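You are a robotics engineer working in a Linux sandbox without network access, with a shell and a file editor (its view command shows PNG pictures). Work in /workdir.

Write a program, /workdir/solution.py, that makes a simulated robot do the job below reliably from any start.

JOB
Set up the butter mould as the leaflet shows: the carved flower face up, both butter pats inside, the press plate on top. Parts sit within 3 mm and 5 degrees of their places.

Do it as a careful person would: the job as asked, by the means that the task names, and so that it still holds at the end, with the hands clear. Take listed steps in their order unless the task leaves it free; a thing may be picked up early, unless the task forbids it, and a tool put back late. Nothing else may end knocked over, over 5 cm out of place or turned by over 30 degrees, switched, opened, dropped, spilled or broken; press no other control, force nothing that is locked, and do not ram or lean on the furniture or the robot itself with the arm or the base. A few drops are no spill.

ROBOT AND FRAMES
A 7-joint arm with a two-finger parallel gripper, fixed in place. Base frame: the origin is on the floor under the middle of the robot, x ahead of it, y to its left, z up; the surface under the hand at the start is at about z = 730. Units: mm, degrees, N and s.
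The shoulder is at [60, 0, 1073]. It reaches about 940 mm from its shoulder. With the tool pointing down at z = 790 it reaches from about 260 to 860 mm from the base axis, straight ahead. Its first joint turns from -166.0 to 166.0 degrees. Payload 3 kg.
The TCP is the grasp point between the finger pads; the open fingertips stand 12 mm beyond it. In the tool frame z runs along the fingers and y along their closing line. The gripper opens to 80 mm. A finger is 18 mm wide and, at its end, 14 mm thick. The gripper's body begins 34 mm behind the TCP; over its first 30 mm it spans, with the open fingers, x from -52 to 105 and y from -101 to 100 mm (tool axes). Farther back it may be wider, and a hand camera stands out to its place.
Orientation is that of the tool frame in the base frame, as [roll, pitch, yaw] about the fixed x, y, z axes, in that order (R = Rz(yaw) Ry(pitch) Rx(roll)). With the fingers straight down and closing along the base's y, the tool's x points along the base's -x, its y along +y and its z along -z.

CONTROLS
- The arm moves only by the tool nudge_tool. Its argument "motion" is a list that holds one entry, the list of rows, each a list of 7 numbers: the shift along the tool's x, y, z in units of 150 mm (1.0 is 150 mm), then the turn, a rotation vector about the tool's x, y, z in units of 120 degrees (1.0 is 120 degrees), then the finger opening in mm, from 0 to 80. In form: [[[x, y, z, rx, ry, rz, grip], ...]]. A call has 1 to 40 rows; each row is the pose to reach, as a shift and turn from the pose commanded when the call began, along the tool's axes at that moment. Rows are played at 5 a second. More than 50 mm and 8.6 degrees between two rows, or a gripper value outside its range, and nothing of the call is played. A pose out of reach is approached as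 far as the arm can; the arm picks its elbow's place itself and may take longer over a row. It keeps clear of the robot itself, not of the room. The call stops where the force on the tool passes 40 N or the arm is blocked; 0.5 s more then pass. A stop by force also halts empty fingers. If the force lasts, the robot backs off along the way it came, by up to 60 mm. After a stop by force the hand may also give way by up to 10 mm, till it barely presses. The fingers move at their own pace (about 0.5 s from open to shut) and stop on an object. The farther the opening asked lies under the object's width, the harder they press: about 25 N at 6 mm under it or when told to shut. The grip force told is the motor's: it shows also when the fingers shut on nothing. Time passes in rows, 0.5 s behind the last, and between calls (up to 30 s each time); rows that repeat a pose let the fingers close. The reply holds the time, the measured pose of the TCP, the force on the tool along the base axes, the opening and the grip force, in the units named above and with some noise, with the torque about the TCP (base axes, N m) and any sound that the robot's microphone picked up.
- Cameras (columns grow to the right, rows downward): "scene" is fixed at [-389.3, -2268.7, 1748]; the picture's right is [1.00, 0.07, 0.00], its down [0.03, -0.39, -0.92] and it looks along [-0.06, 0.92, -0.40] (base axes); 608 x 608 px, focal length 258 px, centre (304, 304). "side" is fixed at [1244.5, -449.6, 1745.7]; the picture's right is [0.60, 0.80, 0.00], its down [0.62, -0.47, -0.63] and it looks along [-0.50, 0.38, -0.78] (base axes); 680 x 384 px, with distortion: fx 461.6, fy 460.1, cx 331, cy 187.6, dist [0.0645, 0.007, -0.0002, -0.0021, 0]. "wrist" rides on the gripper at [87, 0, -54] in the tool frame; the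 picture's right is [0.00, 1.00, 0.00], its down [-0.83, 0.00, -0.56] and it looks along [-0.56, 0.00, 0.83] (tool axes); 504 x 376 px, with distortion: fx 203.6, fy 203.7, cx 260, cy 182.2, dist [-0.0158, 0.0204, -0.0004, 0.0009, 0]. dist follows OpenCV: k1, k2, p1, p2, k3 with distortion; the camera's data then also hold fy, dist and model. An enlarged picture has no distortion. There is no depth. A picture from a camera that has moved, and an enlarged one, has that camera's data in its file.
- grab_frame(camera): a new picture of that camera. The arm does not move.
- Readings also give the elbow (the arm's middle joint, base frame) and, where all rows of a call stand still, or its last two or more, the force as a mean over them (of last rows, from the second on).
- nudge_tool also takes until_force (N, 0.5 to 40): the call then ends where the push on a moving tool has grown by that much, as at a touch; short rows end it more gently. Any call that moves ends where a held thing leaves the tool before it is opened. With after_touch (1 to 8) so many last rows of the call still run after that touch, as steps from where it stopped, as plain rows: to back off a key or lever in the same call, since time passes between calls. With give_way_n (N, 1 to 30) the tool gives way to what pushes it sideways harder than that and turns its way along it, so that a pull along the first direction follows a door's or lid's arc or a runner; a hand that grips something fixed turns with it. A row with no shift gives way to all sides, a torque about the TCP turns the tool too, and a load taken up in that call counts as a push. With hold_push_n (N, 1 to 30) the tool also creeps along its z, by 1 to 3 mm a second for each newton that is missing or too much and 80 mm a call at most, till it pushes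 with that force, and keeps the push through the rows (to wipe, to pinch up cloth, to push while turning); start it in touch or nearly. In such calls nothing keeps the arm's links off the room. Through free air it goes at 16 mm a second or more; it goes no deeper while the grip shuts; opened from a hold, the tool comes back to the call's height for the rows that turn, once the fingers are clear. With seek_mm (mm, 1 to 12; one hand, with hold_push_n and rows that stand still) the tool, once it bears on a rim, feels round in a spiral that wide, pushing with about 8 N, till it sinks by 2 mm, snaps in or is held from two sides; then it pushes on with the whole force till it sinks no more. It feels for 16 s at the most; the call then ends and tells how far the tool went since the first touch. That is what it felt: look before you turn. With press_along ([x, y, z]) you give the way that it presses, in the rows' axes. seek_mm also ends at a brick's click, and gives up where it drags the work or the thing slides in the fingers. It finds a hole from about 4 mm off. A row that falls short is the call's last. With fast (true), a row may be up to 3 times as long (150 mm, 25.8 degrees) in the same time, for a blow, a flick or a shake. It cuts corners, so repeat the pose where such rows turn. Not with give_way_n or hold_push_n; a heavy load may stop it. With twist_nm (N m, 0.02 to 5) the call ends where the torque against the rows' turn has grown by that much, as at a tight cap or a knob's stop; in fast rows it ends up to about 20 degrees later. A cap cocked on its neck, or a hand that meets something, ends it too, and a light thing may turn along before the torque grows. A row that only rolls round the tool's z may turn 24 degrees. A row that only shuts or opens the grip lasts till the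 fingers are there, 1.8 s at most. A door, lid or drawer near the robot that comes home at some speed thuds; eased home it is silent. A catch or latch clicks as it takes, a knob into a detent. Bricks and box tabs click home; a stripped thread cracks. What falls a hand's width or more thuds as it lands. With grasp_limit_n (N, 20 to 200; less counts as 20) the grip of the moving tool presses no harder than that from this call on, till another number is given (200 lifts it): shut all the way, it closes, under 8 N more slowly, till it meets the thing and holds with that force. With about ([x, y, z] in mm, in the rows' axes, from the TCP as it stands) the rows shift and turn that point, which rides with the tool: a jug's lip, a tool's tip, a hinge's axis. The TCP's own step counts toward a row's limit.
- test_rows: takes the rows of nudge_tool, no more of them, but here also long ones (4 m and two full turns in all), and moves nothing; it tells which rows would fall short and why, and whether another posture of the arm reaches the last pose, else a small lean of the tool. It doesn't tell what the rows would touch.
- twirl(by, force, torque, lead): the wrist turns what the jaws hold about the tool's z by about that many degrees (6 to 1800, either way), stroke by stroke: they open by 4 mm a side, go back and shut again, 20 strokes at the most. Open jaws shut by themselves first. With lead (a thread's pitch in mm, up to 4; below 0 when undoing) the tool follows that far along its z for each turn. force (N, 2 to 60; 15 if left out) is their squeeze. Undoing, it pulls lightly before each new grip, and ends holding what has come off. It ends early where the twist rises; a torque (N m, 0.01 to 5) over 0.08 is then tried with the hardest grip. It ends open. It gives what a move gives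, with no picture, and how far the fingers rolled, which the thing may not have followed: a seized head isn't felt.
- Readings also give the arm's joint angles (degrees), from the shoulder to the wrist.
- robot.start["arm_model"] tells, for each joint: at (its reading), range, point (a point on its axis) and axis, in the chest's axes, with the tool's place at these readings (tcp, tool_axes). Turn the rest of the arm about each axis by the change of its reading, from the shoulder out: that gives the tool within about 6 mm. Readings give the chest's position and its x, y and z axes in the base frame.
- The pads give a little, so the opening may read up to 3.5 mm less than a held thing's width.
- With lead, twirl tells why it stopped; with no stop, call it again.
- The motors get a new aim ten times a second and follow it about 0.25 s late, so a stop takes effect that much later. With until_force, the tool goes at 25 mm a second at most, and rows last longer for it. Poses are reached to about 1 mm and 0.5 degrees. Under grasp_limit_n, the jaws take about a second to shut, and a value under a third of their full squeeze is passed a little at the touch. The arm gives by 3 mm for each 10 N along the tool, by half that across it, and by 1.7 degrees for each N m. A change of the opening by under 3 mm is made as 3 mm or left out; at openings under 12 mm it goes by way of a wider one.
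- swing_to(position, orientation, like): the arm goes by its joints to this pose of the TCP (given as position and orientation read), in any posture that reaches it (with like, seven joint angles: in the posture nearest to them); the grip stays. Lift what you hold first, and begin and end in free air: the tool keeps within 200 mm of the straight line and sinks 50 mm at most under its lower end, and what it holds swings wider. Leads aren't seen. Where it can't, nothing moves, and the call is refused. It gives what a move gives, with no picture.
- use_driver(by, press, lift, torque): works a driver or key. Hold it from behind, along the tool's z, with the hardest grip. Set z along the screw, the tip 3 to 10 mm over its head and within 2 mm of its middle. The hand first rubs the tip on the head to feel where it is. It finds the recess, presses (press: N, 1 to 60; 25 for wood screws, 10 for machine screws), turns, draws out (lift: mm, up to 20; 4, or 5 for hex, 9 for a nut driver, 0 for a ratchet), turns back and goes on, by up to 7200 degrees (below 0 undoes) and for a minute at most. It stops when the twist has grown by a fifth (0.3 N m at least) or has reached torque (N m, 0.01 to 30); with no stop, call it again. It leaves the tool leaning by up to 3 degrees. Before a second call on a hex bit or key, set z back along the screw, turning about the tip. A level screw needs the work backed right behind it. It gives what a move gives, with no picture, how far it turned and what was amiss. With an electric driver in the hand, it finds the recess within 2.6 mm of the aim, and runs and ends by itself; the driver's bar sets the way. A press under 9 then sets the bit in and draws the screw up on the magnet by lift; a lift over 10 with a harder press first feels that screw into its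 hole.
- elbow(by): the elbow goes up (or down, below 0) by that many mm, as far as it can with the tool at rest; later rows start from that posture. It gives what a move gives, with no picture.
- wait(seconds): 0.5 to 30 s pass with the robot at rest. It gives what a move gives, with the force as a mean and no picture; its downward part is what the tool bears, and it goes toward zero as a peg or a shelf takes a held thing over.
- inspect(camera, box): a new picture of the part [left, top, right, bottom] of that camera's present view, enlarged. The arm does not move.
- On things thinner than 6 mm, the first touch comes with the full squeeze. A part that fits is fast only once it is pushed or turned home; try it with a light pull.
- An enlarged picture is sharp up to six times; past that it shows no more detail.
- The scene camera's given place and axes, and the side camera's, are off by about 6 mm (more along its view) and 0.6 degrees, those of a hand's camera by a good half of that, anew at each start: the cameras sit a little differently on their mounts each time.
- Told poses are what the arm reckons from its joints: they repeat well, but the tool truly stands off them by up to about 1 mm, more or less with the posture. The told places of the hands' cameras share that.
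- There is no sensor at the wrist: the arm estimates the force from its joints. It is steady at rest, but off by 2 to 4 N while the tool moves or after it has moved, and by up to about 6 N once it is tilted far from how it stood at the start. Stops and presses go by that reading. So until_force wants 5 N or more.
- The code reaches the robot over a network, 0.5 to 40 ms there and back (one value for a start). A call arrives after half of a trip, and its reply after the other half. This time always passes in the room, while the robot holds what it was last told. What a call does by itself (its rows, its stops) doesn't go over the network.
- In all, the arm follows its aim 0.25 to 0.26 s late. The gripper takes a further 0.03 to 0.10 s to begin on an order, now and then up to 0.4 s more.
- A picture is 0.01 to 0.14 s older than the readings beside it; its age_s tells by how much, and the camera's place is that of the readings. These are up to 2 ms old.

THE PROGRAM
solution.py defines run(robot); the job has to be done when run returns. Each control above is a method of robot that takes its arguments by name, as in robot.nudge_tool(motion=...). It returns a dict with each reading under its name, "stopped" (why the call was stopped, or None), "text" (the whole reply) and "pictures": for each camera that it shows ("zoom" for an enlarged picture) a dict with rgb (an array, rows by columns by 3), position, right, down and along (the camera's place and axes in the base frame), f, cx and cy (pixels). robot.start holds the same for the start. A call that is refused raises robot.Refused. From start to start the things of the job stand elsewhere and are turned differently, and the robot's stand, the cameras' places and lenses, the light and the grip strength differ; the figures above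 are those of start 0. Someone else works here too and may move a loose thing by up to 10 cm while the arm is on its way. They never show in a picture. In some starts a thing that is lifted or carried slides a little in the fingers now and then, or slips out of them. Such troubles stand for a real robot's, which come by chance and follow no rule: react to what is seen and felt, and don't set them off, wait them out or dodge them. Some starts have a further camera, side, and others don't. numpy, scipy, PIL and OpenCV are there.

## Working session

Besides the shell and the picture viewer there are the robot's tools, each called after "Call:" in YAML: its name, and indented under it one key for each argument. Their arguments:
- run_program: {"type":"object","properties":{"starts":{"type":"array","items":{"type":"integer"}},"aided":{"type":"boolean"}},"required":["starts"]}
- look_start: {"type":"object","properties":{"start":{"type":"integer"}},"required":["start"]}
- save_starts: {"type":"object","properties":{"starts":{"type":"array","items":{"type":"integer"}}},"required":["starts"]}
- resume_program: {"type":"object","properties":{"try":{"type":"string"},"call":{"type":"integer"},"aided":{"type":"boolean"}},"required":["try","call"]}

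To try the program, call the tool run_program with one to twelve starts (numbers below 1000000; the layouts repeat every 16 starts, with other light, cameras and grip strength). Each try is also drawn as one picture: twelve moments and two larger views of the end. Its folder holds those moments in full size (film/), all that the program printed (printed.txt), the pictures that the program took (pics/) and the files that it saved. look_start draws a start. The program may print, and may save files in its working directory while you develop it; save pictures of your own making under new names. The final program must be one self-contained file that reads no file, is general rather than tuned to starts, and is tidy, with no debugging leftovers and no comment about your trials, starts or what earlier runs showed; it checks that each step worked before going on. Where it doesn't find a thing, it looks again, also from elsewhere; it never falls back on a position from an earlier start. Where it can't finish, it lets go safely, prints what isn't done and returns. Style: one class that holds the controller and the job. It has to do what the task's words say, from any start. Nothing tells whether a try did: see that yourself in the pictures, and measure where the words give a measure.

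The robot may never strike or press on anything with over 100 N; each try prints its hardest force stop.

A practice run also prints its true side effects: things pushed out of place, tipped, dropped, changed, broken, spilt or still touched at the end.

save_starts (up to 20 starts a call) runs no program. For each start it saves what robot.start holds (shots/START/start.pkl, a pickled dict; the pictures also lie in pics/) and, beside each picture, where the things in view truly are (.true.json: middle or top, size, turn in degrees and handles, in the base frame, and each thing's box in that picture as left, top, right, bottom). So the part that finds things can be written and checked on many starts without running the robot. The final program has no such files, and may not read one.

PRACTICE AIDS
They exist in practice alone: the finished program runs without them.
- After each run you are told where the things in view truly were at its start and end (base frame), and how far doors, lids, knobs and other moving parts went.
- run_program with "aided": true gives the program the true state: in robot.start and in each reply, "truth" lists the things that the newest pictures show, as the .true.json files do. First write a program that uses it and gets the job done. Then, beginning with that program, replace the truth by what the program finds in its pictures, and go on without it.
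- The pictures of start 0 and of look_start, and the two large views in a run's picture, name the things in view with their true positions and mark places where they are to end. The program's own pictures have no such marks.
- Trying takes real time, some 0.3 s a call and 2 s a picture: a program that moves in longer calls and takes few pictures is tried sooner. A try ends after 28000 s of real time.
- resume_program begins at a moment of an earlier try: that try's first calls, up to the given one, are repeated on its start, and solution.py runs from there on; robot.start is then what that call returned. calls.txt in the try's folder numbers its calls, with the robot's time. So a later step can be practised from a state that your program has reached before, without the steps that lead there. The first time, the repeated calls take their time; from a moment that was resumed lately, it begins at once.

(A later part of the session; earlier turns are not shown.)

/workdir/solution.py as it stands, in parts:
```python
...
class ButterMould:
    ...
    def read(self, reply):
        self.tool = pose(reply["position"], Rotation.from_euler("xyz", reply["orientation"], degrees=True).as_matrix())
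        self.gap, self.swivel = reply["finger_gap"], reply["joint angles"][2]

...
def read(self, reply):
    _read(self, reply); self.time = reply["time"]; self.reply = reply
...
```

```bash
cd /workdir && n=$(grep -n "butter pat does not sit" runs/045_start4019/log.txt | head -1 | cut -d: -f1); sed -n "$((n-45)),$((n+100))p" runs/045_start4019/log.txt | grep -v "fit#[0-9]* \(mould\|side\|sole\|clamp\|end\|press\) \|misfit \(clamp\|end\)\|  play .* 29[0-9]\.\|^   [a-z]* \[" | cut -c1-165 | sed 's/str=.*//' | head -70; python3 tmp/t62.py 2>&1 | tail -12
```

```text
< see_work seat [26.42 -0.45 44.   -0.   -0.   -0.05] grip [-0.28  0.86 40.3   0.   -0.   90.07]
    play 3 u [ 25.84   0.29 141.37] err [ 0.13  0.3  -0.07] gap=47.7 g=4.6 F=[-1.9, -1.4, 1.1] 
< see_work seat [26.48 -0.48 44.    0.   -0.   -0.08] grip [-0.38  1.09 39.53  0.   -0.   90.08]
    play 3 u [ 25.91   0.32 131.56] err [ 0.28  0.19 -0.03] gap=47.7 g=4.4 F=[-0.7, -1.5, -1.1] 
< see_work seat [26.49 -0.43 44.   -0.   -0.   -0.05] grip [-0.19  1.3  39.66  0.   -0.   90.1 ]
> lower  0  t=655 call=351 cpu=129
    play 4 u [ 26.49   1.49 109.3 ] err [-0.53 -0.19  0.22] gap=47.7 g=4.1 F=[-1.2, -0.6, 1.0] 
< lower True [26.82  0.14 69.64 -0.08 -0.2   0.02]
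< insert held at [26.82  0.14 69.64 -0.08 -0.2   0.02]
> let_go  t=657 call=352 cpu=129
    play 4 [ 26.56   1.42 109.3 ] err [-0.3  -0.2   0.15] gap=60.8 g=0.1 F=[-1.2, -1.3, 1.8] 
    play 4 [ 26.28   1.17 131.5 ] err [0.07 0.14 0.23] gap=60.8 g=0.0 F=[-2.7, -1.5, -1.5] 
    play 3 [ 26.07   1.16 176.3 ] err [0.12 0.31 0.36] gap=79.8 g=0.1 F=[-1.2, 0.4, -2.2] 
> check_placed pat 0 t=661 call=355 cpu=129
> check_mould t=661 call=355 cpu=129
      fit#300 pat v [109, 111, 113] [23.17  0.59 44.18 -0.05  0.96  0.53] d [-3.12  1.08  1.22  0.06  0.65  0.62] s=0.90 e=0.27 n=132
< misfit pat [3.04 1.1 ]
! check_placed: RuntimeError('the butter pat does not sit in its place')
! advance: RuntimeError('the butter pat does not sit in its place')
! build: RuntimeError('the butter pat does not sit in its place')
> build  t=675 call=369 cpu=130
> survey  t=675 call=369 cpu=130
      fit#309 pat v 114..119 [ 203.56 -160.17  -10.38   -1.65    0.02 -100.27] d [-0.   -0.14  1.03 -0.66 -0.86 -0.5 ] s=1.00 e=0.37 n=237
      fit#310 pat v 114..119 [ 204.3  -160.19  -11.42   -0.42    0.08 -100.34] d [ 0.2   0.5   0.01 -0.   -0.   -0.06] s=1.00 e=0.43 n=235
      fit#311 pat v [115, 117, 119] [23.07  0.78 44.26  0.4   1.17  0.64] d [-0.07  0.24  0.05  0.44  0.18  0.13] s=0.94 e=0.24 n=131
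< misfit pat [3.07 1.39]
< survey 
> advance pat t=694 call=384 cpu=132
< misfit pat [3.07 1.39]
> slide pat  t=694 call=384 cpu=132
    play 5 [ 23.98   1.12 153.69] err [-0.03 -0.21  0.5 ] gap=79.8 g=0.1 F=[-1.0, -1.6, -1.6] 
    play 3 u [ 23.84   1.29 141.49] err [-0.1  -0.42  0.38] gap=79.8 g=0.1 F=[-2.3, -1.4, 1.0] 
      fit#316 pat v [120] [24.16  0.45 43.86  0.16  0.73  0.49] d [ 1.09 -0.34 -0.38 -0.25 -0.43 -0.15] s=0.99 e=0.02 n=39
      fit#317 pat v [120] [24.43  0.27 44.   -0.18  0.33  0.57] d [ 0.12 -0.07 -0.    0.   -0.    0.08] s=0.99 e=0.03 n=39
    play 4 [ 23.7    1.15 141.69] err [-0.21 -0.16  0.06] gap=0.0 g=17.7 F=[-2.4, -1.6, 0.9] 
    play 8 u [ 24.66   0.25 100.39] err [-0.09  0.2   0.11] gap=0.0 g=16.7 F=[-0.8, -2.5, 0.9] 
    play 6 p h [24.71  0.59 96.19] err [-0.02 -0.16  4.28] gap=0.0 g=17.3 F=[0.4, -2.7, 3.1] 
    play 2 p h [25.35  0.66 96.28] err [-1.33 -0.56 -0.1 ] gap=0.0 g=17.1 F=[-1.9, -1.4, 3.4] 
    play 4 [ 26.65  -0.2  113.58] err [0.27 0.52 2.63] gap=0.0 g=17.2 F=[-2.5, -0.6, -4.3] 
    play 4 [ 27.22  -0.18 164.47] err [ 0.29  0.14 -0.9 ] gap=79.9 g=0.0 F=[-2.0, -1.3, -2.3] 
      fit#318 pat v [121] [25.43 -0.36 44.51 -0.36  0.58 -0.22] d [-0.07 -0.05 -0.06  0.02 -0.   -0.1 ] s=0.99 e=0.01 n=39
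      fit#319 pat v [121] [27.35 -0.36 46.26  0.1   0.74 89.8 ] d [-0.05 -1.83  1.7  -0.05  0.03 -0.08] s=0.99 e=0.13 n=39
      fit#320 pat v [121] [25.41 -0.55 44.26 -0.67  0.07 -0.18] d [0.56 0.09 0.34 0.14 0.02 0.78] s=0.99 e=0.03 n=39
      fit#321 pat v [121] [24.87  0.26 42.98 -0.48  0.62 89.84] d [ 0.91 -0.   -0.93  0.04 -0.11  0.8 ] s=0.99 e=0.12 n=39
      fit#322 pat v [121] [25.12 -0.27 44.   -0.18  0.33 -0.25] d [-0.4   0.03  0.   -0.    0.   -0.03] s=0.99 e=0.06 n=39
< slide True [25.12 -0.27 44.   -0.18  0.33 -0.25]
> check_placed pat 0 t=709 call=394 cpu=133
> check_mould t=709 call=394 cpu=133
    play 20 [-23.42 -36.34 284.28] err [0.03 0.15 0.04] gap=79.9 g=0.1 F=[-0.7, -2.2, -2.0] 
      fit#327 pat v [123, 125, 127] [24.17  0.11 44.24 -0.08  1.1   0.11] d [-2.35  0.06  0.08 -0.07  1.1   0.09] s=0.98 e=0.19 n=128
< misfit pat [1.94 1.11]
> advance pat t=727 call=409 cpu=134
< plan cost=2.58 grip=[  0.    0.   40.5   0.    0.  180. ] w=50 open=74.0 rel=62 target=[-26.35   0.09  70.     0.    -0.    -0.  ]
> pick pat   t=727 call=409 cpu=134
    play 17 [ 205.08 -159.2   153.34] err [-0.29  0.3   0.64] gap=79.9 g=0.0 F=[-1.8, -0.3, 1.0] 
    play 12 u [ 204.48 -159.5    85.34] err [-0.18  0.5   0.42] gap=79.9 g=0.1 F=[-2.0, -1.7, 0.4] 
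      fit#332 pat v [128] [ 205.   -159.86  -10.28   -0.32    0.23  -99.82] d [-0.32  0.55  0.96 -0.04  0.16  0.5 ] s=0.99 e=0.02 n=72
      fit#333 pat v [128] [ 204.99 -159.87  -10.25   -0.3     0.25  -99.81] d [ 0.01 -0.    0.03 -0.01  0.02  0.01] s=0.99 e=0.02 n=72
      fit#334 pat v [128] [ 204.85 -160.85   -9.53    0.02    0.33   -9.84] d [ 0.02 -1.    0.75  0.08  0.   -0.01] s=0.97 e=0.24 n=72
      fit#335 pat v [128] [ 205.1  -159.31  -11.24   -0.42    0.08  -99.8 ] d [-0.64 -0.    0.01 -0.   -0.    0.01] s=0.99 e=0.23 n=72
< plan cost=2.58 grip=[  0.    0.   40.5   0.    0.  180. ] w=50 open=74.0 rel=62 target=[-26.35   0.09  70.     0.    -0.    -0.  ]
    play 4 [ 204.41 -159.43   85.44] err [-0.18  0.43  0.2 ] gap=74.1 g=0.1 F=[-2.0, -1.4, 0.6] 
    play 11 u [ 205.57 -158.69   28.73] err [-0.53 -0.16  0.52] gap=74.1 g=0.1 F=[-2.3, -1.6, 1.4] 
    play 8 [ 205.64 -158.62   28.73] err [-0.45 -0.17  0.36] gap=48.9 g=4.0 F=[-2.2, -1.6, 1.6] 
    play 5 [ 205.26 -159.2    47.54] err [ 0.4   0.26 -0.55] gap=48.9 g=4.4 F=[-2.8, -1.4, -1.0] 
< pick gap=48.9 at [ 499.28  266.33  729.22   -0.      0.   -144.95]
> insert  1 t=746 call=417 cpu=135
    play 20 [-12.22  -9.6  170.89] err [ 0.2  -0.29 -0.33] gap=48.9 g=4.4 F=[-4.5, -2.0, -2.8] 
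    play 1 [-26.89   0.47 170.84] err [ 0.14 -0.42 -0.23] gap=48.9 g=3.9 F=[-1.6, -1.7, -0.8] 
045_start4017 close y  -0.2 mould d  -0.1 | grip y [0.4 0.3 0.1] z [45.2 45.5 45.5] n= 7 lean [0.2 0.2 0.2 0.1] tool [-0.16 74.35]
045_start4017 close y  -0.1 mould d   0.3 | grip y [-0.1 -0.2 -0.3] z [44.4 44.9 45.2] n= 7 lean [0.1 0.2 0.2 0.2] tool [ 0.77 73.88]
045_start4019 close y  -1.2 mould d   0.1 | grip y [-0.  -0.1 -0.1] z [43.5 43.  44.1] n= 7 lean [0.1 0.1 0.1 0.3] tool [ 0.49 73.56]
045_start4019 close y  -1.6 mould d  -0.2 | grip y [0.3 0.2 0.2] z [43.6 44.4 44.6] n= 7 lean [0.1 0.2 0.3 0.5] tool [-3.00e-02  7.31e+01]
045_start4021 close y   0.1 mould d   0.2 | grip y [-0.1 -0.1 -0. ] z [57.1 56.6 57.2] n= 7 lean [0.1 0.1 0.1 0.2] tool [3.000e-02 8.669e+01]
045_start4024 close y   0.1 mould d   0.1 | grip y [0.3 0.2 0.1] z [44.6 44.8 44.6] n= 7 lean [0.1 0.2 0.2 0.1] tool [ 0.47 73.76]
045_start4024 close y  -0.2 mould d   0.3 | grip y [-0.2 -0.3 -0.3] z [43.9 44.  44. ] n= 7 lean [0.1 0.4 0.5 0.4] tool [ 0.13 73.51]
045_start4026 close y  -1.3 mould d   0.1 | grip y [-5.5 -5.7 -5.7] z [62.6 64.7 64.7] n= 7 lean [ 0.1  0.1  0.2 -1.1] tool [-2.88 97.01]
045_start4029 close y   0.3 mould d   0.2 | grip y [-0.2 -0.2 -0.2] z [43.7 44.1 44.2] n= 7 lean [-0.2 -0.2  0.3  0.1] tool [ 0.7  73.16]
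045_start4029 close y   0.5 mould d   0.3 | grip y [0.3 0.2 0.2] z [44.5 44.2 44. ] n= 7 lean [-0.  -0.   0.4  0.2] tool [ 0.44 73.39]
045_start4030 close y   2.0 mould d   0.3 | grip y [-0.2 -0.3 -0.3] z [44.5 44.2 44.6] n= 7 lean [0.  0.2 0.1 0.2] tool [ 0.19 73.48]
045_start4030 close y   1.4 mould d   0.3 | grip y [0.1 0.  0.1] z [44.7 44.8 44.8] n= 7 lean [0.1 0.2 0.3 0.4] tool [-0.43 73.79]
```

```bash
cd /workdir && cp -r src old/src_045 && ./build.sh final && wc -l solution.py && awk 'length>120' solution.py | wc -l && python3 tmp/unused.py; python3 -c "import ast;ast.parse(open('solution.py').read())"; cat build.sh; cat tmp/judge.py
```

```text
1905 solution.py
0
unused ['__init__', 'run']
attrs []
#!/bin/bash
cd /workdir; cat src/geo.py src/fit.py src/plan.py src/job.py > solution.py
[ "$1" = final ] || cat src/dev.py >> solution.py
[ "$1" = drop ] && echo "DROPS = $2" >> solution.py
python3 -c "import ast;ast.parse(open('solution.py').read())"
import sys,numpy as np
SEATS={'f':([(0,0)],777),'s':([(0,34),(0,-34)],798),'e':([(59,0),(-59,0)],803),'c':([(83,0),(-83,0)],826),'b':([(26.5,0),(-26.5,0)],805),'p':([(0,0)],853)}
def judge(line):
    name,*items=line.split(';'); sx,sy,sa=map(float,items[0].split()); r=np.exp(-1j*np.radians(sa)); worst=(0,''); ang=0; turns=[]
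    for it in items[1:]:
        k,*v=it.split(); x,y,z,a=map(float,v); q=(x-sx+1j*(y-sy))*r
        d=min(np.hypot(abs(q-complex(*s)),z-SEATS[k][1]) for s in SEATS[k][0]); worst=max(worst,(round(float(d),1),k))
        ang=max(ang,abs((a-sa+90)%180-90))
        if k=='s': turns.append(abs((a-sa-(180 if q.imag>0 else 0)+180)%360-180)<5)
    print(name,'parts',len(items)-1,'worst mm',worst,'worst deg',ang,'grooves inward',all(turns))
for l in sys.stdin:
    if l.strip(): judge(l.strip())
```

```bash
cd /workdir && sed -n 1,420p solution.py
```

```text
"""Sets up the butter mould as the leaflet shows, guided by the wrist camera and by touch.

Lengths are in mm and angles in degrees; poses are 4 x 4 matrices. A part's origin is the middle
of its underside. The mould's frame is the sole's: x along it, y towards the leaflet, z up.
A body is a record of a shape and its pose.
"""
from functools import lru_cache
from itertools import chain, permutations, product, zip_longest
from types import SimpleNamespace as Record

import cv2
import numpy as np
from numpy.linalg import inv as inverse
from scipy.ndimage import gaussian_filter1d, maximum_filter1d
from scipy.optimize import least_squares
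from scipy.spatial.transform import Rotation

X, Y, Z = np.eye(3)
UP = Z
BOTH = (1, -1)


# ---------------------------------------------------------------- poses

def pose(position=(0, 0, 0), rotation=None):
    matrix = np.eye(4)
    matrix[:3, 3] = position
    if rotation is not None:
        matrix[:3, :3] = rotation
    return matrix


def shift(x=0.0, y=0.0, z=0.0):
    return pose((x, y, z))


def turn(axis, angle):
    return pose(rotation=Rotation.from_euler(axis, angle, degrees=True).as_matrix())


def carry(frame, points):
    return np.asarray(points, float) @ frame[:3, :3].T + frame[:3, 3]


def from_step(step):
    """The pose of a shift and a rotation vector, given as six numbers."""
    return pose(step[:3], Rotation.from_rotvec(step[3:], degrees=True).as_matrix())


def to_step(frame):
    return np.r_[frame[:3, 3], Rotation.from_matrix(frame[:3, :3]).as_rotvec(degrees=True)]


def apart(first, second):
    """The distance and the angle between two poses."""
    return np.linalg.norm(to_step(inverse(first) @ second).reshape(2, 3), axis=1)


def unit(vectors):
    return vectors / np.maximum(np.linalg.norm(vectors, axis=-1, keepdims=True), 1e-9)


def dot(first, second):
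    return (first * second).sum(-1, keepdims=True)


def heading(vectors):
    return np.degrees(np.arctan2(vectors[..., 1], vectors[..., 0]))


def wrap(angle):
    return (angle + 180) % 360 - 180


def upward_axis(place):
    """The axis of a frame that points up the most, with its sign."""
    axis = np.abs(place[2, :3]).argmax()
    return np.eye(3)[axis] * np.sign(place[2, axis])


def levelled(place, point, axis=None):
    """A frame turned about a point till one of its axes, by default the most upward, points straight up."""
    righting = Rotation.align_vectors([UP], [place[:3, :3] @ (upward_axis(place) if axis is None else axis)])[0]
    return pose(point, righting.as_matrix()) @ pose(-point) @ place


def lattice(*axes):
    """All combinations of the given values, one to a row."""
    return np.stack(np.meshgrid(*axes, indexing="ij"), -1).reshape(-1, len(axes)).astype(float)


# ---------------------------------------------------------------- shapes made of boxes

def box(x0, x1, y0, y1, z0, z1):
    return np.sort(np.array([[x0, y0, z0], [x1, y1, z1]], float), axis=0)


def bounds_of(boxes):
    return np.array([boxes[:, 0].min(0), boxes[:, 1].max(0)])


def inside(points, boxes):
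    return ((points[..., None, :] > boxes[:, 0]) & (points[..., None, :] < boxes[:, 1])).all(-1).any(-1)


def ray_spans(starts, rays, boxes):
    """How far along each ray it enters and leaves each box."""
    enter, leave = -np.inf, np.inf
    for axis in range(3):
        start, ray = starts[..., axis, None], rays[..., axis, None]
        first, second = ((boxes[:, end, axis] - start) / np.where(np.abs(ray) < 1e-9, 1e-9, ray) for end in (0, 1))
        enter, leave = np.maximum(enter, np.minimum(first, second)), np.minimum(leave, np.maximum(first, second))
    return enter, leave


def surface(boxes, spacing):
    """Points on the outer faces of a set of boxes, and the normals there."""
    points, normals = [], []
    for corners, axis, end in product(boxes, range(3), range(2)):
        lines = [np.linspace(low, high, int(np.ceil((high - low) / spacing)) + 1) for low, high in corners.T]
        lines[axis] = corners[end, axis:axis + 1]
        points.append(lattice(*lines))
        normals.append(np.tile(np.eye(3)[axis] * (2 * end - 1), (len(points[-1]), 1)))
    points, normals = np.vstack(points), np.vstack(normals)
    outer = ~inside(points + 0.1 * normals, boxes + [[-0.01], [0.01]])
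    return points[outer], normals[outer]


def outer_edges(grid, filled, bevel, spacing):
    """Points along the convex edges of a grid's filled cells: place, direction and both normals."""
    edges, axes = [], np.eye(3)
    for along in range(3):
        first, second = (along + 1) % 3, (along + 2) % 3
        padded = np.pad(filled.transpose(first, second, along), 1)
        for i, j, a, b in product(range(len(grid[first])), range(len(grid[second])), range(2), range(2)):
            around = padded[i:i + 2, j:j + 2]
            convex = around[a, b] & (around.sum((0, 1)) == 1)
            for low, high in grid[along][np.flatnonzero(np.diff(convex))].reshape(-1, 2):
                low, high = low + bevel + 0.5, high - bevel - 0.5
                count = int(np.clip(round((high - low) / spacing), 3, 40))
                for at in low + (np.arange(count) + 0.5) / count * (high - low):
                    point = grid[first][i] * axes[first] + grid[second][j] * axes[second] + at * axes[along]
                    edges.append([point, axes[along], (1 - 2 * a) * axes[first], (1 - 2 * b) * axes[second]])
    return np.array(edges)


def make_shape(solid, cuts=(), extras=(), bevel=1.0, spacing=3.0):
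    """The shape of a box less some cuts. Extras hide and collide, but give no edges to fit."""
    every = np.array([solid, *cuts])
    grid = [np.unique(every[:, :, axis]) for axis in range(3)]
    cells = np.stack(np.meshgrid(*[(line[1:] + line[:-1]) / 2 for line in grid], indexing="ij"), -1)
    filled = ~inside(cells, every[1:])
    boxes, left = [], filled.copy()
    while left.any():
        low = np.argwhere(left)[0]
        high = low + 1
        for axis, more in enumerate(np.eye(3, dtype=int)):
            while high[axis] < left.shape[axis] and filled[tuple(map(slice, low, high + more))].all():
                high += more
        left[tuple(map(slice, low, high))] = False
        boxes.append([[grid[axis][i] for axis, i in enumerate(end)] for end in (low, high)])
    skin, normals = surface(np.array(boxes), 2 * spacing)
    boxes = np.array([*boxes, *extras])
    return Record(boxes=boxes, bevel=bevel, edges=outer_edges(grid, filled, bevel, spacing), skin=skin,
                  normals=normals, middle=solid.mean(0), bounds=bounds_of(boxes))


def joined(shapes, places):
    """One shape made of several that stand square to each other."""
    boxes, edges = [], []
    for shape, place in zip(shapes, places):
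        boxes.append(np.sort(carry(place, shape.boxes), axis=1))
        if shape.bevel < 2:
            edges.append(shape.edges @ place[:3, :3].T + np.outer([1, 0, 0, 0], place[:3, 3]))
    boxes = np.vstack(boxes)
    return Record(boxes=boxes, bevel=0.6, edges=np.vstack(edges), middle=shapes[0].middle, bounds=bounds_of(boxes))


def corners_of(body):
    return carry(body.pose, lattice(*body.shape.bounds.T))


def middle_of(body):
    return carry(body.pose, body.shape.middle)


def distance_between(first, second):
    return np.linalg.norm(middle_of(first) - middle_of(second))


def resting(shape, rotation, foot):
    """The pose of a shape, so turned, with its middle over a point and its lowest corner level with that."""
    depth = ((shape.skin - shape.middle) @ rotation[2, :3]).min()
    return pose(foot - depth * UP) @ rotation @ pose(-shape.middle)


# ---------------------------------------------------------------- the things of the job

TABLE_HEIGHT, BOARD_THICKNESS = 730.0, 10.0
WORK_BOARD = make_shape(box(-380, 380, -140, 140, -BOARD_THICKNESS, 0), spacing=20, bevel=0.3,
                        extras=[box(-325, -185, 3, 107, 0, 16), box(-343, -237, -99, -51, 0, 16)])
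LEAFLET = make_shape(box(-210, 210, 0, 3, 0, 305), extras=[box(-210, 210, 3, 150, 0, 305)], bevel=0, spacing=6)
LEAFLET_ZONE = make_shape(box(-350, 350, -18, 160, 0, 320), spacing=100)
LEAFLET_PLACE = shift(0, 170, -BOARD_THICKNESS) @ turn("x", -30)
SOLE = make_shape(box(-125, 125, -65, 65, 0, 30), [box(-100.5, 100.5, 27.5 * s, 40.5 * s, 20, 30) for s in BOTH],
                  [box(28 * s, 36 * s, -4, 4, 30, 36) for s in BOTH], bevel=0.3, spacing=4)
KNOB_HEIGHT = 42.0
SHAPES = {
    "flower": make_shape(box(-53, 53, -27, 27, 0, 14)),
    "side": make_shape(box(-100, 100, -6, 6, 0, 76),
                       [box(74.5 * s, 91.5 * s, -6, 6, 64, 76) for s in BOTH]
                       + [box(53.5 * s, 64.5 * s, 1, 6, 0, 76) for s in BOTH]),
    "end": make_shape(box(-5, 5, -32.5, 32.5, 0, 66)),
    "clamp": make_shape(box(-8, 8, -53, 53, 0, 52), [box(-8, 8, -41, 41, 0, 24)]),
    "pat": make_shape(box(-24.5, 24.5, -25, 25, 0, 42), bevel=5),
    "press": make_shape(box(-53, 53, -27, 27, 2, 16),
                        extras=[box(-45, 45, -19, 19, 0, 2), box(-8, 8, -8, 8, 16, 28), box(-16, 16, -16, 16, 28, 54)]),
}

# The range of tints of each thing's lit faces, less the sole's. Tints are differences of logarithms: hue (red and
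# blue against green, which neither shade nor glare changes), paleness (blue against red) and light (green).
COLOURS = {
    "flower": box(-0.19, -0.06, 0.16, 0.5, 0.35, 1.1),
    "side": box(-0.14, -0.04, 0.1, 0.45, 0.3, 1.1),
    "end": box(0.08, 0.18, -0.15, 0.35, -1.1, 0.2),
    "clamp": box(0.6, 1.15, -0.5, 0.2, -1.3, 0.1),
    "pat": box(-0.6, -0.38, -0.25, 0.15, 0.3, 1.2),
    "press": box(-0.16, -0.06, 0.12, 0.4, 0.25, 1.0),
    "knob": box(0.05, 0.2, 0.0, 0.4, -1.2, 0.1),
}
IN_SHADE = box(-0.1, 0.1, -0.3, 0.1, -2, 0.5)
PALE_WOOD = ("flower", "side", "press")

# The turns about its middle that leave a part as it was, and those that change it only a little.
SAME = {"flower": ["z"], "side": [], "end": ["z", "x", "y"], "clamp": ["z"], "pat": ["z", "x", "y"], "press": ["z"]}
NEARLY_SAME = {"flower": [("x", 180)], "pat": [("z", 90)]}


def own_turns(kind, turns):
    """No turn, and the given ones about a part's middle."""
    middle = pose(SHAPES[kind].middle)
    return [np.eye(4), *(middle @ turn(*one) @ inverse(middle) for one in turns)]


def quarter_turned(end):
    """The pose of an end board, which is nearly square, with its width and height swapped."""
    return end.pose @ own_turns("end", [("x", 90)])[1]


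def alike(kind):
    return own_turns(kind, [(axis, 180) for axis in SAME[kind]])


def upright(part):
    return any((part.pose @ turned)[2, 2] > 0.75 for turned in alike(part.kind))


def stance_of(part):
    """A turn that lays a part level and square, with the same side up as now."""
    return pose(rotation=Rotation.align_vectors([UP], [upward_axis(part.pose)])[0].as_matrix())


# ---------------------------------------------------------------- the hand

def hand_boxes(gap, lens):
    """The hand in the tool frame, for a finger opening and the camera's place."""
    half = gap / 2
    boxes = [box(-18, 18, -101, 101, -46, -34), box(-23, 23, -101, 101, -75, -46),
             box(-33, 33, -101, 101, -112, -75), box(-55, 55, -70, 70, -260, -112),
             box(-52, -30, -16, 16, -82, -46), box(23, 80, -6, 6, -102, -68)]
    for s in BOTH:
        boxes += [box(-9, 9, s * half, s * (half + 14), -7, 12),
                  box(-10, 10, s * (half + 6), s * (half + 19), -15, -7),
                  box(-11, 11, s * (half + 10), s * (half + 25), -34, -15)]
    return np.array([*boxes, box(-13, 21, -13, 13, -30, 6) + lens])


# ---------------------------------------------------------------- fitting shapes to pictures

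def project(view, points):
    seen = carry(inverse(view.camera), points)
    return view.centre + view.f * seen[..., :2] / np.maximum(seen[..., 2:], 1.0)


def sample(image, pixels):
    """The image's values at a 2-D array of pixels; zero outside the picture."""
    pixels = pixels.astype(np.float32)
    return cv2.remap(image, pixels[..., 0], pixels[..., 1], cv2.INTER_LINEAR)


def values_at(view, image, points):
    """An image's values at points that its view shows."""
    columns, rows = np.rint(project(view, points)).astype(int).T
    return image[rows, columns]


def likeness(tints, colour):
    """How well each tint fits a colour, from 0 to 1."""
    return np.exp(-0.5 * np.square((tints - np.clip(tints, *colour)) / (0.03, 0.06, 0.08)).sum(-1)).astype(np.float32)


def visible(view, points, bodies):
    """Tells which points the view shows, given the bodies that may hide them."""
    pixels = project(view, points)
    shown = ((pixels > 6) & (pixels < np.array(view.image.shape[1::-1]) - 7)).all(1)
    for body in [*bodies, view.hand]:
        back = inverse(body.pose)
        eye, hidden = carry(back, view.camera[:3, 3]), np.flatnonzero(shown)
        for boxes in (body.shape.bounds[None], body.shape.boxes):
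            if len(hidden):
                enter, leave = ray_spans(eye, carry(back, points[hidden]) - eye, boxes)
                hidden = hidden[((enter < leave) & (enter < 1) & (leave > 0)).any(1)]
        shown[hidden] = False
    return shown


def outline(view, shape, place, frame, bodies):
    """The edges of a shape that a view shows.

    For each edge point: its pixel, the outward normal there, how far it moves along that normal
    for a step of the shape in the given frame, the pixels per mm, and how much it counts.
    """
    corner, along, face1, face2 = shape.edges.transpose(1, 0, 2)
    outward = unit(face1 + face2)
    core = corner - shape.bevel * (face1 + face2)
    sight = unit(carry(inverse(place), view.camera[:3, 3]) - core)
    facing = np.array([(sight * face1).sum(1), (sight * face2).sum(1)])
    rim = facing.min(0) < 0.05
    grazing = unit(np.cross(along, sight))
    grazing *= np.sign((grazing * outward).sum(1))[:, None]
    points = carry(place, core + shape.bevel * np.where(rim[:, None], grazing, outward))
    keep = (facing.max(0) > 0.08) & (np.abs((sight * along).sum(1)) < 0.97) & (rim | (shape.bevel < 2))
    keep[keep] = visible(view, carry(place, (corner + 0.5 * outward)[keep]),
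                         [*bodies, Record(shape=shape, pose=place)])
    points, to_camera = points[keep], view.camera[:3, :3]
    seen = carry(inverse(view.camera), points)
    along = along[keep] @ place[:3, :3].T @ to_camera
    tangent = unit(along[:, :2] - seen[:, :2] / seen[:, 2:] * along[:, 2:])
    normal = np.c_[-tangent[:, 1], tangent[:, 0]]
    scale = view.f / seen[:, 2]
    pull = np.c_[normal, -(normal * seen[:, :2]).sum(1) / seen[:, 2]] @ to_camera.T * scale[:, None]
    sign = np.where((pull @ place[:3, :3] * outward[keep]).sum(1) < 0, -1.0, 1.0)[:, None]
    pull = sign * pull @ frame[:3, :3]
    slope = np.c_[pull, np.radians(np.cross(carry(inverse(frame), points), pull))]
    lit = ((np.array([face1, face2]) @ place[2, :3] > 0.6) & (facing > 0.08)).any(0)
    return Record(view=view, pixels=project(view, points), normal=sign * normal, slope=slope, scale=scale,
                  weight=np.select([lit & rim, lit, rim], [1.0, 0.7, 0.5], 0.25)[keep])


def outlines(views, shape, place, frame, bodies):
    lines = [outline(view, shape, place, frame, bodies) for view in views]
    return [line for line in lines if len(line.pixels) > 2]


def edge_strength(line, reach):
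    """The colour step at each whole-pixel offset up to reach along an outline's normals, and its peaks."""
    offsets = np.arange(-reach - 1, reach + 2.0)[None, :, None] * line.normal[:, None]
    aside = line.normal[:, None, ::-1] * [-1, 1]
    limit = np.array(line.view.image.shape[1::-1]) - 1
    colours = sum(sample(line.view.image, np.clip(line.pixels[:, None] + offsets + k * aside, 0, limit))
                  for k in (-2, 0, 2)) / 3
    level = gaussian_filter1d(colours, 6, axis=1)[:, 1:-1] + 20
    strength = np.linalg.norm((colours[:, 2:] - colours[:, :-2]) / level, axis=-1) / 2
    peak = strength >= maximum_filter1d(strength, 3, axis=1)
    peak[:, [0, -1]] = False
    return strength, peak * strength ** 2 / (strength ** 2 + 0.02 ** 2)


def search(views, shape, place, frame, spread, bodies, rounds=(3000, 1200, 600, 600, 400, 400)):
    """Tries many steps of the given spread; returns the pose whose edges meet the most, and its score."""
    random = np.random.default_rng(0)
    lines = outlines(views, shape, place, frame, bodies)
    if not lines:
        return place, 0.0
    slope = np.vstack([line.slope for line in lines]).astype(np.float32)
    scale = np.median(np.concatenate([line.scale for line in lines]))
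    weight = np.concatenate([line.weight for line in lines])
    reach = int(np.clip(3 * np.linalg.norm(slope * spread, axis=1).max(), 6, 90))
    peaks = np.vstack([edge_strength(line, reach)[1] for line in lines])
    peaks = np.pad(peaks - 0.5 * gaussian_filter1d(peaks, 4 * scale, axis=1), ((0, 0), (1, 1)))
    mean, cover = np.zeros(6), np.diag(np.square(spread))
    for count in rounds:
        width = np.sqrt(np.median((slope @ cover * slope).sum(1)))
        blur = max(0.3 * width, 0.4 * scale, 1.0)
        field = np.minimum(gaussian_filter1d(peaks, blur, axis=1) * blur * 2.5, 1.0)
        steps = random.multivariate_normal(mean, cover, count)
        index = np.clip(np.rint(steps.astype(np.float32) @ slope.T).astype(int) + reach + 1, 0, 2 * reach + 2)
        met = field[np.arange(len(slope)), index] @ weight / (weight.sum() + 4)
        score = met - 0.004 * ((steps / spread) ** 2).sum(1)
        best = steps[np.argsort(-score)[:25]]
        mean, cover = best[:8].mean(0), np.cov(best.T) + 0.1 * cover
    return frame @ from_step(best[0]) @ inverse(frame) @ place, score.max()


def refine(views, shape, place, expected, frame, spread, bodies):
    """Draws the shape onto the nearest edges, held to the expected pose by the given spread.

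    Returns a body, with the share of its outline that lies on edges, the mean distance that is left
    to them and the fit's information matrix.
    """
    support, error, points, information = 0.0, 1.0, 0, np.zeros((6, 6))
    hold = 1 / np.square(spread)
    for window in (1.5, 1.0, 0.7, 0.6):
        information, pull, hits = np.zeros((6, 6)), np.zeros(6), []
        for line in outlines(views, shape, place, frame, bodies):
            width = np.maximum(window * line.scale, 1.2)
            reach = int(2 * width.max() + 2)
            strength, peaks = edge_strength(line, reach)
            offsets = np.arange(-reach, reach + 1)
            choice = peaks * np.sqrt(strength) * np.exp(-0.5 * (offsets / width[:, None]) ** 2)
            rows, at = np.arange(len(choice)), choice.argmax(1).clip(1, 2 * reach - 1)
            before, here, after = (strength[rows, at + k] for k in (-1, 0, 1))
            curve = np.minimum(2 * (before + after - 2 * here), -1e-6)
            offset = offsets[at] + np.clip((before - after) / curve, -0.5, 0.5)
            weight = line.weight * peaks[rows, at] / (1 + (offset / width) ** 2) ** 2 / (0.36 * (1 + line.scale ** 2))
            information += line.slope.T @ (line.slope * weight[:, None])
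            pull += line.slope.T @ (weight * offset)
            hits.append([peaks[rows, at] * (np.abs(offset) < 1.3 * width), line.weight,
                         np.minimum(np.abs(offset) / line.scale, 1), line.weight * line.scale * peaks[rows, at] + 1e-9])
        if not hits:
```

Call:
run_program:
  starts: [5008,5009,5010,5011,5012,5013,5014,5015]

```text
start 5008: the program ran to its end; ended at 888 s after 501 calls; force stops 0; side effects: none; picture: runs/046_start5008/film.png
truly, at the start (base frame, mm): carved flower plate middle [855.0, -140.0, 747.0], turned 170.0 degrees; grooved side board middle [787.0, 295.0, 780.0], turned -90.0 degrees; dark end board middle [685.0, 358.0, 775.0], turned -90.0 degrees; red clamp middle [591.0, -194.0, 756.0], turned 22.0 degrees; butter pat middle [663.0, -246.0, 761.0], turned -107.0 degrees; grooved side board middle [843.0, 295.0, 780.0], turned -90.0 degrees; dark end board middle [685.0, 302.0, 775.0], turned -90.0 degrees; red clamp middle [669.0, -343.0, 761.0], turned -132.0 degrees; butter pat middle [750.0, -144.0, 761.0], turned -141.0 degrees; knobbed press plate middle [824.0, -301.0, 767.0], turned -14.0 degrees; butter mould sole middle [750.0, 40.0, 758.0], turned -90.0 degrees
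truly, at the end (base frame, mm): carved flower plate middle [750.0, 40.0, 777.0], turned -90.0 degrees; grooved side board middle [715.0, 41.0, 798.0], turned -90.0 degrees; dark end board middle [749.0, 99.0, 803.0], turned -90.0 degrees; red clamp middle [750.0, 124.0, 826.0], turned 90.0 degrees; butter pat middle [750.0, 14.0, 805.0], turned -90.0 degrees; grooved side board middle [784.0, 41.0, 798.0], turned 90.0 degrees; dark end board middle [749.0, -19.0, 803.0], turned -90.0 degrees; red clamp middle [749.0, -42.0, 826.0], turned -90.0 degrees; butter pat middle [749.0, 67.0, 805.0], turned -90.0 degrees; knobbed press plate middle [749.0, 39.0, 853.0], turned 90.0 degrees; butter mould sole middle [750.0, 40.0, 758.0], turned -90.0 degrees; blue work board middle [760.0, 40.0, 743.0], turned -90.0 degrees; butter mould leaflet middle [1034.0, 20.0, 863.0], turned -90.0 degrees
Setback: the side board slipped out of the fingers.
Setback: the end board slipped out of the fingers.
The butter mould is set up.

start 5009: the program ran to its end; ended at 773 s after 435 calls; force stops 0; side effects: none; picture: runs/046_start5009/film.png
truly, at the start (base frame, mm): carved flower plate middle [647.0, 470.0, 747.0], turned -45.0 degrees; grooved side board middle [277.0, 765.0, 780.0], turned -45.0 degrees; dark end board middle [160.0, 738.0, 775.0], turned -45.0 degrees; red clamp middle [527.0, 257.0, 761.0], turned -111.0 degrees; butter pat middle [513.0, 377.0, 761.0], turned 130.0 degrees; grooved side board middle [316.0, 805.0, 780.0], turned -45.0 degrees; dark end board middle [200.0, 698.0, 775.0], turned -45.0 degrees; red clamp middle [717.0, 297.0, 761.0], turned 119.0 degrees; butter pat middle [558.0, 441.0, 761.0], turned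 -109.0 degrees; knobbed press plate middle [783.0, 399.0, 767.0], turned 167.0 degrees; butter mould sole middle [431.0, 559.0, 758.0], turned -45.0 degrees; blue work board middle [438.0, 566.0, 743.0], turned -45.0 degrees
truly, at the end (base frame, mm): carved flower plate middle [431.0, 559.0, 777.0], turned 135.0 degrees; grooved side board middle [407.0, 534.0, 798.0], turned -45.0 degrees; dark end board middle [389.0, 600.0, 803.0], turned -45.0 degrees; red clamp middle [373.0, 617.0, 826.0], turned -45.0 degrees; butter pat middle [413.0, 577.0, 805.0], turned 135.0 degrees; grooved side board middle [456.0, 583.0, 798.0], turned 135.0 degrees; dark end board middle [473.0, 516.0, 803.0], turned -45.0 degrees; red clamp middle [490.0, 500.0, 826.0], turned 135.0 degrees; butter pat middle [450.0, 539.0, 805.0], turned 135.0 degrees; knobbed press plate middle [431.0, 560.0, 853.0], turned 135.0 degrees; butter mould sole middle [431.0, 559.0, 758.0], turned -45.0 degrees; blue work board middle [438.0, 566.0, 743.0], turned -45.0 degrees; butter mould leaflet middle [655.0, 735.0, 863.0], turned -46.0 degrees
The butter mould is set up.

start 5010: the program ran to its end; ended at 766 s after 446 calls; force stops 0; side effects: none; picture: runs/046_start5010/film.png
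truly, at the start (base frame, mm): carved flower plate middle [747.0, -197.0, 747.0], turned -19.0 degrees; grooved side board middle [687.0, 295.0, 780.0], turned -90.0 degrees; dark end board middle [585.0, 358.0, 775.0], turned -90.0 degrees; red clamp middle [600.0, -260.0, 766.0], turned -90.0 degrees; butter pat middle [527.0, -194.0, 761.0], turned 51.0 degrees; grooved side board middle [743.0, 295.0, 780.0], turned -90.0 degrees; dark end board middle [585.0, 302.0, 775.0], turned -90.0 degrees; red clamp middle [549.0, -352.0, 761.0], turned -10.0 degrees; butter pat middle [617.0, -164.0, 761.0], turned 17.0 degrees; knobbed press plate middle [730.0, -290.0, 767.0], turned 0.0 degrees
truly, at the end (base frame, mm): carved flower plate middle [650.0, 41.0, 777.0], turned 90.0 degrees; grooved side board middle [684.0, 41.0, 798.0], turned 90.0 degrees; dark end board middle [649.0, -18.0, 803.0], turned -90.0 degrees; red clamp middle [650.0, 124.0, 826.0], turned -90.0 degrees; butter pat middle [650.0, 68.0, 805.0], turned 90.0 degrees; grooved side board middle [615.0, 41.0, 798.0], turned -90.0 degrees; dark end board middle [649.0, 100.0, 803.0], turned -90.0 degrees; red clamp middle [649.0, -43.0, 826.0], turned 90.0 degrees; butter pat middle [649.0, 14.0, 805.0], turned -90.0 degrees; knobbed press plate middle [648.0, 40.0, 853.0], turned 90.0 degrees; butter mould sole middle [650.0, 40.0, 758.0], turned -90.0 degrees; blue work board middle [660.0, 40.0, 743.0], turned -90.0 degrees; butter mould leaflet middle [931.0, 11.0, 863.0], turned -92.0 degrees
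The butter mould is set up.

start 5011: the program ran to its end; ended at 773 s after 442 calls; force stops 0; side effects: none; picture: runs/046_start5011/film.png
truly, at the start (base frame, mm): carved flower plate middle [682.0, 435.0, 747.0], turned -45.0 degrees; grooved side board middle [313.0, 730.0, 780.0], turned -45.0 degrees; dark end board middle [196.0, 702.0, 775.0], turned -45.0 degrees; red clamp middle [588.0, 320.0, 766.0], turned 40.0 degrees; butter pat middle [498.0, 266.0, 751.0], turned -145.0 degrees; grooved side board middle [352.0, 769.0, 780.0], turned -45.0 degrees; dark end board middle [235.0, 663.0, 775.0], turned -45.0 degrees; red clamp middle [679.0, 240.0, 766.0], turned -45.0 degrees; butter pat middle [626.0, 371.0, 761.0], turned -45.0 degrees; knobbed press plate middle [817.0, 378.0, 767.0], turned -49.0 degrees; butter mould sole middle [467.0, 523.0, 758.0], turned -45.0 degrees; blue work board middle [474.0, 530.0, 743.0], turned -45.0 degrees; butter mould leaflet middle [651.0, 713.0, 863.0], turned -44.0 degrees
truly, at the end (base frame, mm): carved flower plate middle [467.0, 523.0, 777.0], turned 135.0 degrees; grooved side board middle [442.0, 499.0, 798.0], turned -45.0 degrees; dark end board middle [424.0, 565.0, 803.0], turned -45.0 degrees; red clamp middle [407.0, 583.0, 826.0], turned 135.0 degrees; butter pat middle [447.0, 542.0, 805.0], turned -45.0 degrees; grooved side board middle [490.0, 548.0, 798.0], turned 135.0 degrees; dark end board middle [508.0, 481.0, 803.0], turned -45.0 degrees; red clamp middle [525.0, 465.0, 826.0], turned -45.0 degrees; knobbed press plate middle [465.0, 523.0, 853.0], turned -45.0 degrees; butter mould sole middle [467.0, 523.0, 758.0], turned -45.0 degrees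; blue work board middle [474.0, 530.0, 743.0], turned -45.0 degrees; butter mould leaflet middle [651.0, 713.0, 863.0], turned -44.0 degrees
The butter mould is set up.

start 5012: the program ran to its end; ended at 825 s after 461 calls; force stops 0; side effects: none; picture: runs/046_start5012/film.png
truly, at the start (base frame, mm): carved flower plate middle [850.0, -62.0, 747.0], turned 87.0 degrees; grooved side board middle [787.0, 395.0, 780.0], turned -90.0 degrees; dark end board middle [685.0, 458.0, 775.0], turned -90.0 degrees; red clamp middle [577.0, -64.0, 761.0], turned 129.0 degrees; butter pat middle [686.0, -130.0, 761.0], turned 83.0 degrees; grooved side board middle [843.0, 395.0, 780.0], turned -90.0 degrees; dark end board middle [685.0, 402.0, 775.0], turned -90.0 degrees; red clamp middle [681.0, -249.0, 761.0], turned -167.0 degrees; butter pat middle [755.0, -80.0, 761.0], turned -90.0 degrees; knobbed press plate middle [862.0, -220.0, 767.0], turned -82.0 degrees; butter mould sole middle [750.0, 140.0, 758.0], turned -90.0 degrees; breakfast tray middle [585.0, -150.0, 580.0], turned -90.0 degrees; blue work board middle [760.0, 140.0, 743.0], turned -90.0 degrees
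truly, at the end (base frame, mm): carved flower plate middle [750.0, 140.0, 777.0], turned 90.0 degrees; grooved side board middle [784.0, 141.0, 798.0], turned 90.0 degrees; dark end board middle [749.0, 200.0, 803.0], turned -90.0 degrees; red clamp middle [749.0, 224.0, 826.0], turned 90.0 degrees; butter pat middle [749.0, 167.0, 805.0], turned 90.0 degrees; grooved side board middle [715.0, 141.0, 798.0], turned -90.0 degrees; dark end board middle [749.0, 82.0, 803.0], turned -90.0 degrees; red clamp middle [750.0, 58.0, 826.0], turned -90.0 degrees; butter pat middle [750.0, 115.0, 805.0], turned -90.0 degrees; knobbed press plate middle [749.0, 141.0, 853.0], turned -90.0 degrees; butter mould sole middle [750.0, 140.0, 758.0], turned -90.0 degrees; blue work board middle [760.0, 140.0, 743.0], turned -90.0 degrees; butter mould leaflet middle [1023.0, 146.0, 863.0], turned -91.0 degrees
The butter mould is set up.

start 5013: the program ran to its end; ended at 941 s after 566 calls; force stops 0; side effects: none; picture: runs/046_start5013/film.png
truly, at the start (base frame, mm): carved flower plate middle [768.0, -222.0, 747.0], turned 93.0 degrees; grooved side board middle [687.0, 245.0, 780.0], turned -90.0 degrees; dark end board middle [585.0, 308.0, 775.0], turned -90.0 degrees; red clamp middle [567.0, -263.0, 766.0], turned -150.0 degrees; butter pat middle [470.0, -206.0, 751.0], turned -161.0 degrees; grooved side board middle [743.0, 245.0, 780.0], turned -90.0 degrees; dark end board middle [585.0, 252.0, 775.0], turned -90.0 degrees; red clamp middle [648.0, -298.0, 766.0], turned -32.0 degrees; butter pat middle [646.0, -188.0, 761.0], turned -4.0 degrees; knobbed press plate middle [787.0, -364.0, 767.0], turned 15.0 degrees; butter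 mould sole middle [650.0, -10.0, 758.0], turned -90.0 degrees; blue work board middle [660.0, -10.0, 743.0], turned -90.0 degrees
truly, at the end (base frame, mm): carved flower plate middle [650.0, -9.0, 777.0], turned -90.0 degrees; grooved side board middle [684.0, -9.0, 798.0], turned 90.0 degrees; dark end board middle [649.0, 50.0, 803.0], turned -90.0 degrees; red clamp middle [650.0, -91.0, 826.0], turned -90.0 degrees; butter pat middle [650.0, -36.0, 805.0], turned -90.0 degrees; grooved side board middle [616.0, -9.0, 798.0], turned -90.0 degrees; dark end board middle [649.0, -68.0, 803.0], turned -90.0 degrees; red clamp middle [650.0, 74.0, 826.0], turned -90.0 degrees; butter pat middle [650.0, 17.0, 805.0], turned 90.0 degrees; knobbed press plate middle [649.0, -10.0, 853.0], turned 90.0 degrees; butter mould sole middle [650.0, -10.0, 758.0], turned -90.0 degrees; blue work board middle [660.0, -10.0, 743.0], turned -90.0 degrees; butter mould leaflet middle [930.0, -43.0, 863.0], turned -92.0 degrees
truly, parts that move: pink tartlet box right lid wing turns from 90 (shut) to 0 (open) degrees: 0 at the start, 0 to 0 on the way, 0 at the end
Setback: the butter pat does not sit in its place.
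Setback: the butter pat does not sit in its place.
The butter mould is set up.

start 5014: the program ran to its end; ended at 776 s after 436 calls; force stops 0; side effects: none; picture: runs/046_start5014/film.png
truly, at the start (base frame, mm): carved flower plate middle [728.0, -14.0, 747.0], turned 89.0 degrees; grooved side board middle [687.0, 445.0, 780.0], turned -90.0 degrees; dark end board middle [585.0, 508.0, 775.0], turned -90.0 degrees; red clamp middle [535.0, -107.0, 761.0], turned 117.0 degrees; butter pat middle [568.0, -20.0, 761.0], turned 11.0 degrees; grooved side board middle [743.0, 445.0, 780.0], turned -90.0 degrees; dark end board middle [585.0, 452.0, 775.0], turned -90.0 degrees; red clamp middle [620.0, -142.0, 766.0], turned -2.0 degrees; butter pat middle [655.0, -30.0, 761.0], turned -90.0 degrees; knobbed press plate middle [713.0, -195.0, 767.0], turned 61.0 degrees; butter mould sole middle [650.0, 190.0, 758.0], turned -90.0 degrees; blue work board middle [660.0, 190.0, 743.0], turned -90.0 degrees
truly, at the end (base frame, mm): carved flower plate middle [650.0, 191.0, 777.0], turned 90.0 degrees; grooved side board middle [615.0, 191.0, 798.0], turned -90.0 degrees; dark end board middle [649.0, 132.0, 803.0], turned -90.0 degrees; red clamp middle [649.0, 275.0, 826.0], turned 90.0 degrees; butter pat middle [650.0, 217.0, 805.0], turned 90.0 degrees; grooved side board middle [684.0, 191.0, 798.0], turned 90.0 degrees; dark end board middle [649.0, 250.0, 803.0], turned -90.0 degrees; red clamp middle [649.0, 109.0, 826.0], turned 90.0 degrees; butter pat middle [650.0, 165.0, 805.0], turned -90.0 degrees; knobbed press plate middle [648.0, 192.0, 853.0], turned 90.0 degrees; butter mould sole middle [650.0,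 190.0, 758.0], turned -90.0 degrees; blue work board middle [660.0, 190.0, 743.0], turned -90.0 degrees; butter mould leaflet middle [933.0, 94.0, 863.0], turned -92.0 degrees
The butter mould is set up.

start 5015: the program ran to its end; ended at 762 s after 439 calls; force stops 0; side effects: none; picture: runs/046_start5015/film.png
truly, at the start (base frame, mm): carved flower plate middle [755.0, -39.0, 747.0], turned -180.0 degrees; grooved side board middle [687.0, 395.0, 780.0], turned -90.0 degrees; dark end board middle [585.0, 458.0, 775.0], turned -90.0 degrees; red clamp middle [510.0, -124.0, 761.0], turned -120.0 degrees; butter pat middle [483.0, -38.0, 751.0], turned -139.0 degrees; grooved side board middle [743.0, 395.0, 780.0], turned -90.0 degrees; dark end board middle [585.0, 402.0, 775.0], turned -90.0 degrees; red clamp middle [578.0, -244.0, 761.0], turned -139.0 degrees; butter pat middle [615.0, -158.0, 761.0], turned -84.0 degrees; knobbed press plate middle [736.0, -222.0, 767.0], turned 171.0 degrees; butter mould sole middle [650.0, 140.0, 758.0], turned -90.0 degrees; checked napkin middle [572.0, 697.0, 752.0], its own corners [[527.0, 773.0, 746.0], [492.0, 643.0, 730.0], [648.0, 592.0, 730.0], [659.0, 726.0, 730.0]], 29% lying open; blue work board middle [660.0, 140.0, 743.0], turned -90.0 degrees
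truly, at the end (base frame, mm): carved flower plate middle [650.0, 141.0, 777.0], turned -90.0 degrees; grooved side board middle [684.0, 141.0, 798.0], turned 90.0 degrees; dark end board middle [649.0, 201.0, 803.0], turned -90.0 degrees; red clamp middle [650.0, 224.0, 826.0], turned -90.0 degrees; butter pat middle [650.0, 115.0, 805.0], turned -90.0 degrees; grooved side board middle [616.0, 141.0, 798.0], turned -90.0 degrees; dark end board middle [649.0, 82.0, 803.0], turned -90.0 degrees; red clamp middle [651.0, 59.0, 826.0], turned -90.0 degrees; butter pat middle [650.0, 168.0, 805.0], turned -90.0 degrees; knobbed press plate middle [649.0, 140.0, 853.0], turned -90.0 degrees; butter mould sole middle [650.0, 140.0, 758.0], turned -90.0 degrees; blue work board middle [660.0, 140.0, 743.0], turned -90.0 degrees; butter mould leaflet middle [937.0, 135.0, 863.0], turned -90.0 degrees
The butter mould is set up.
```

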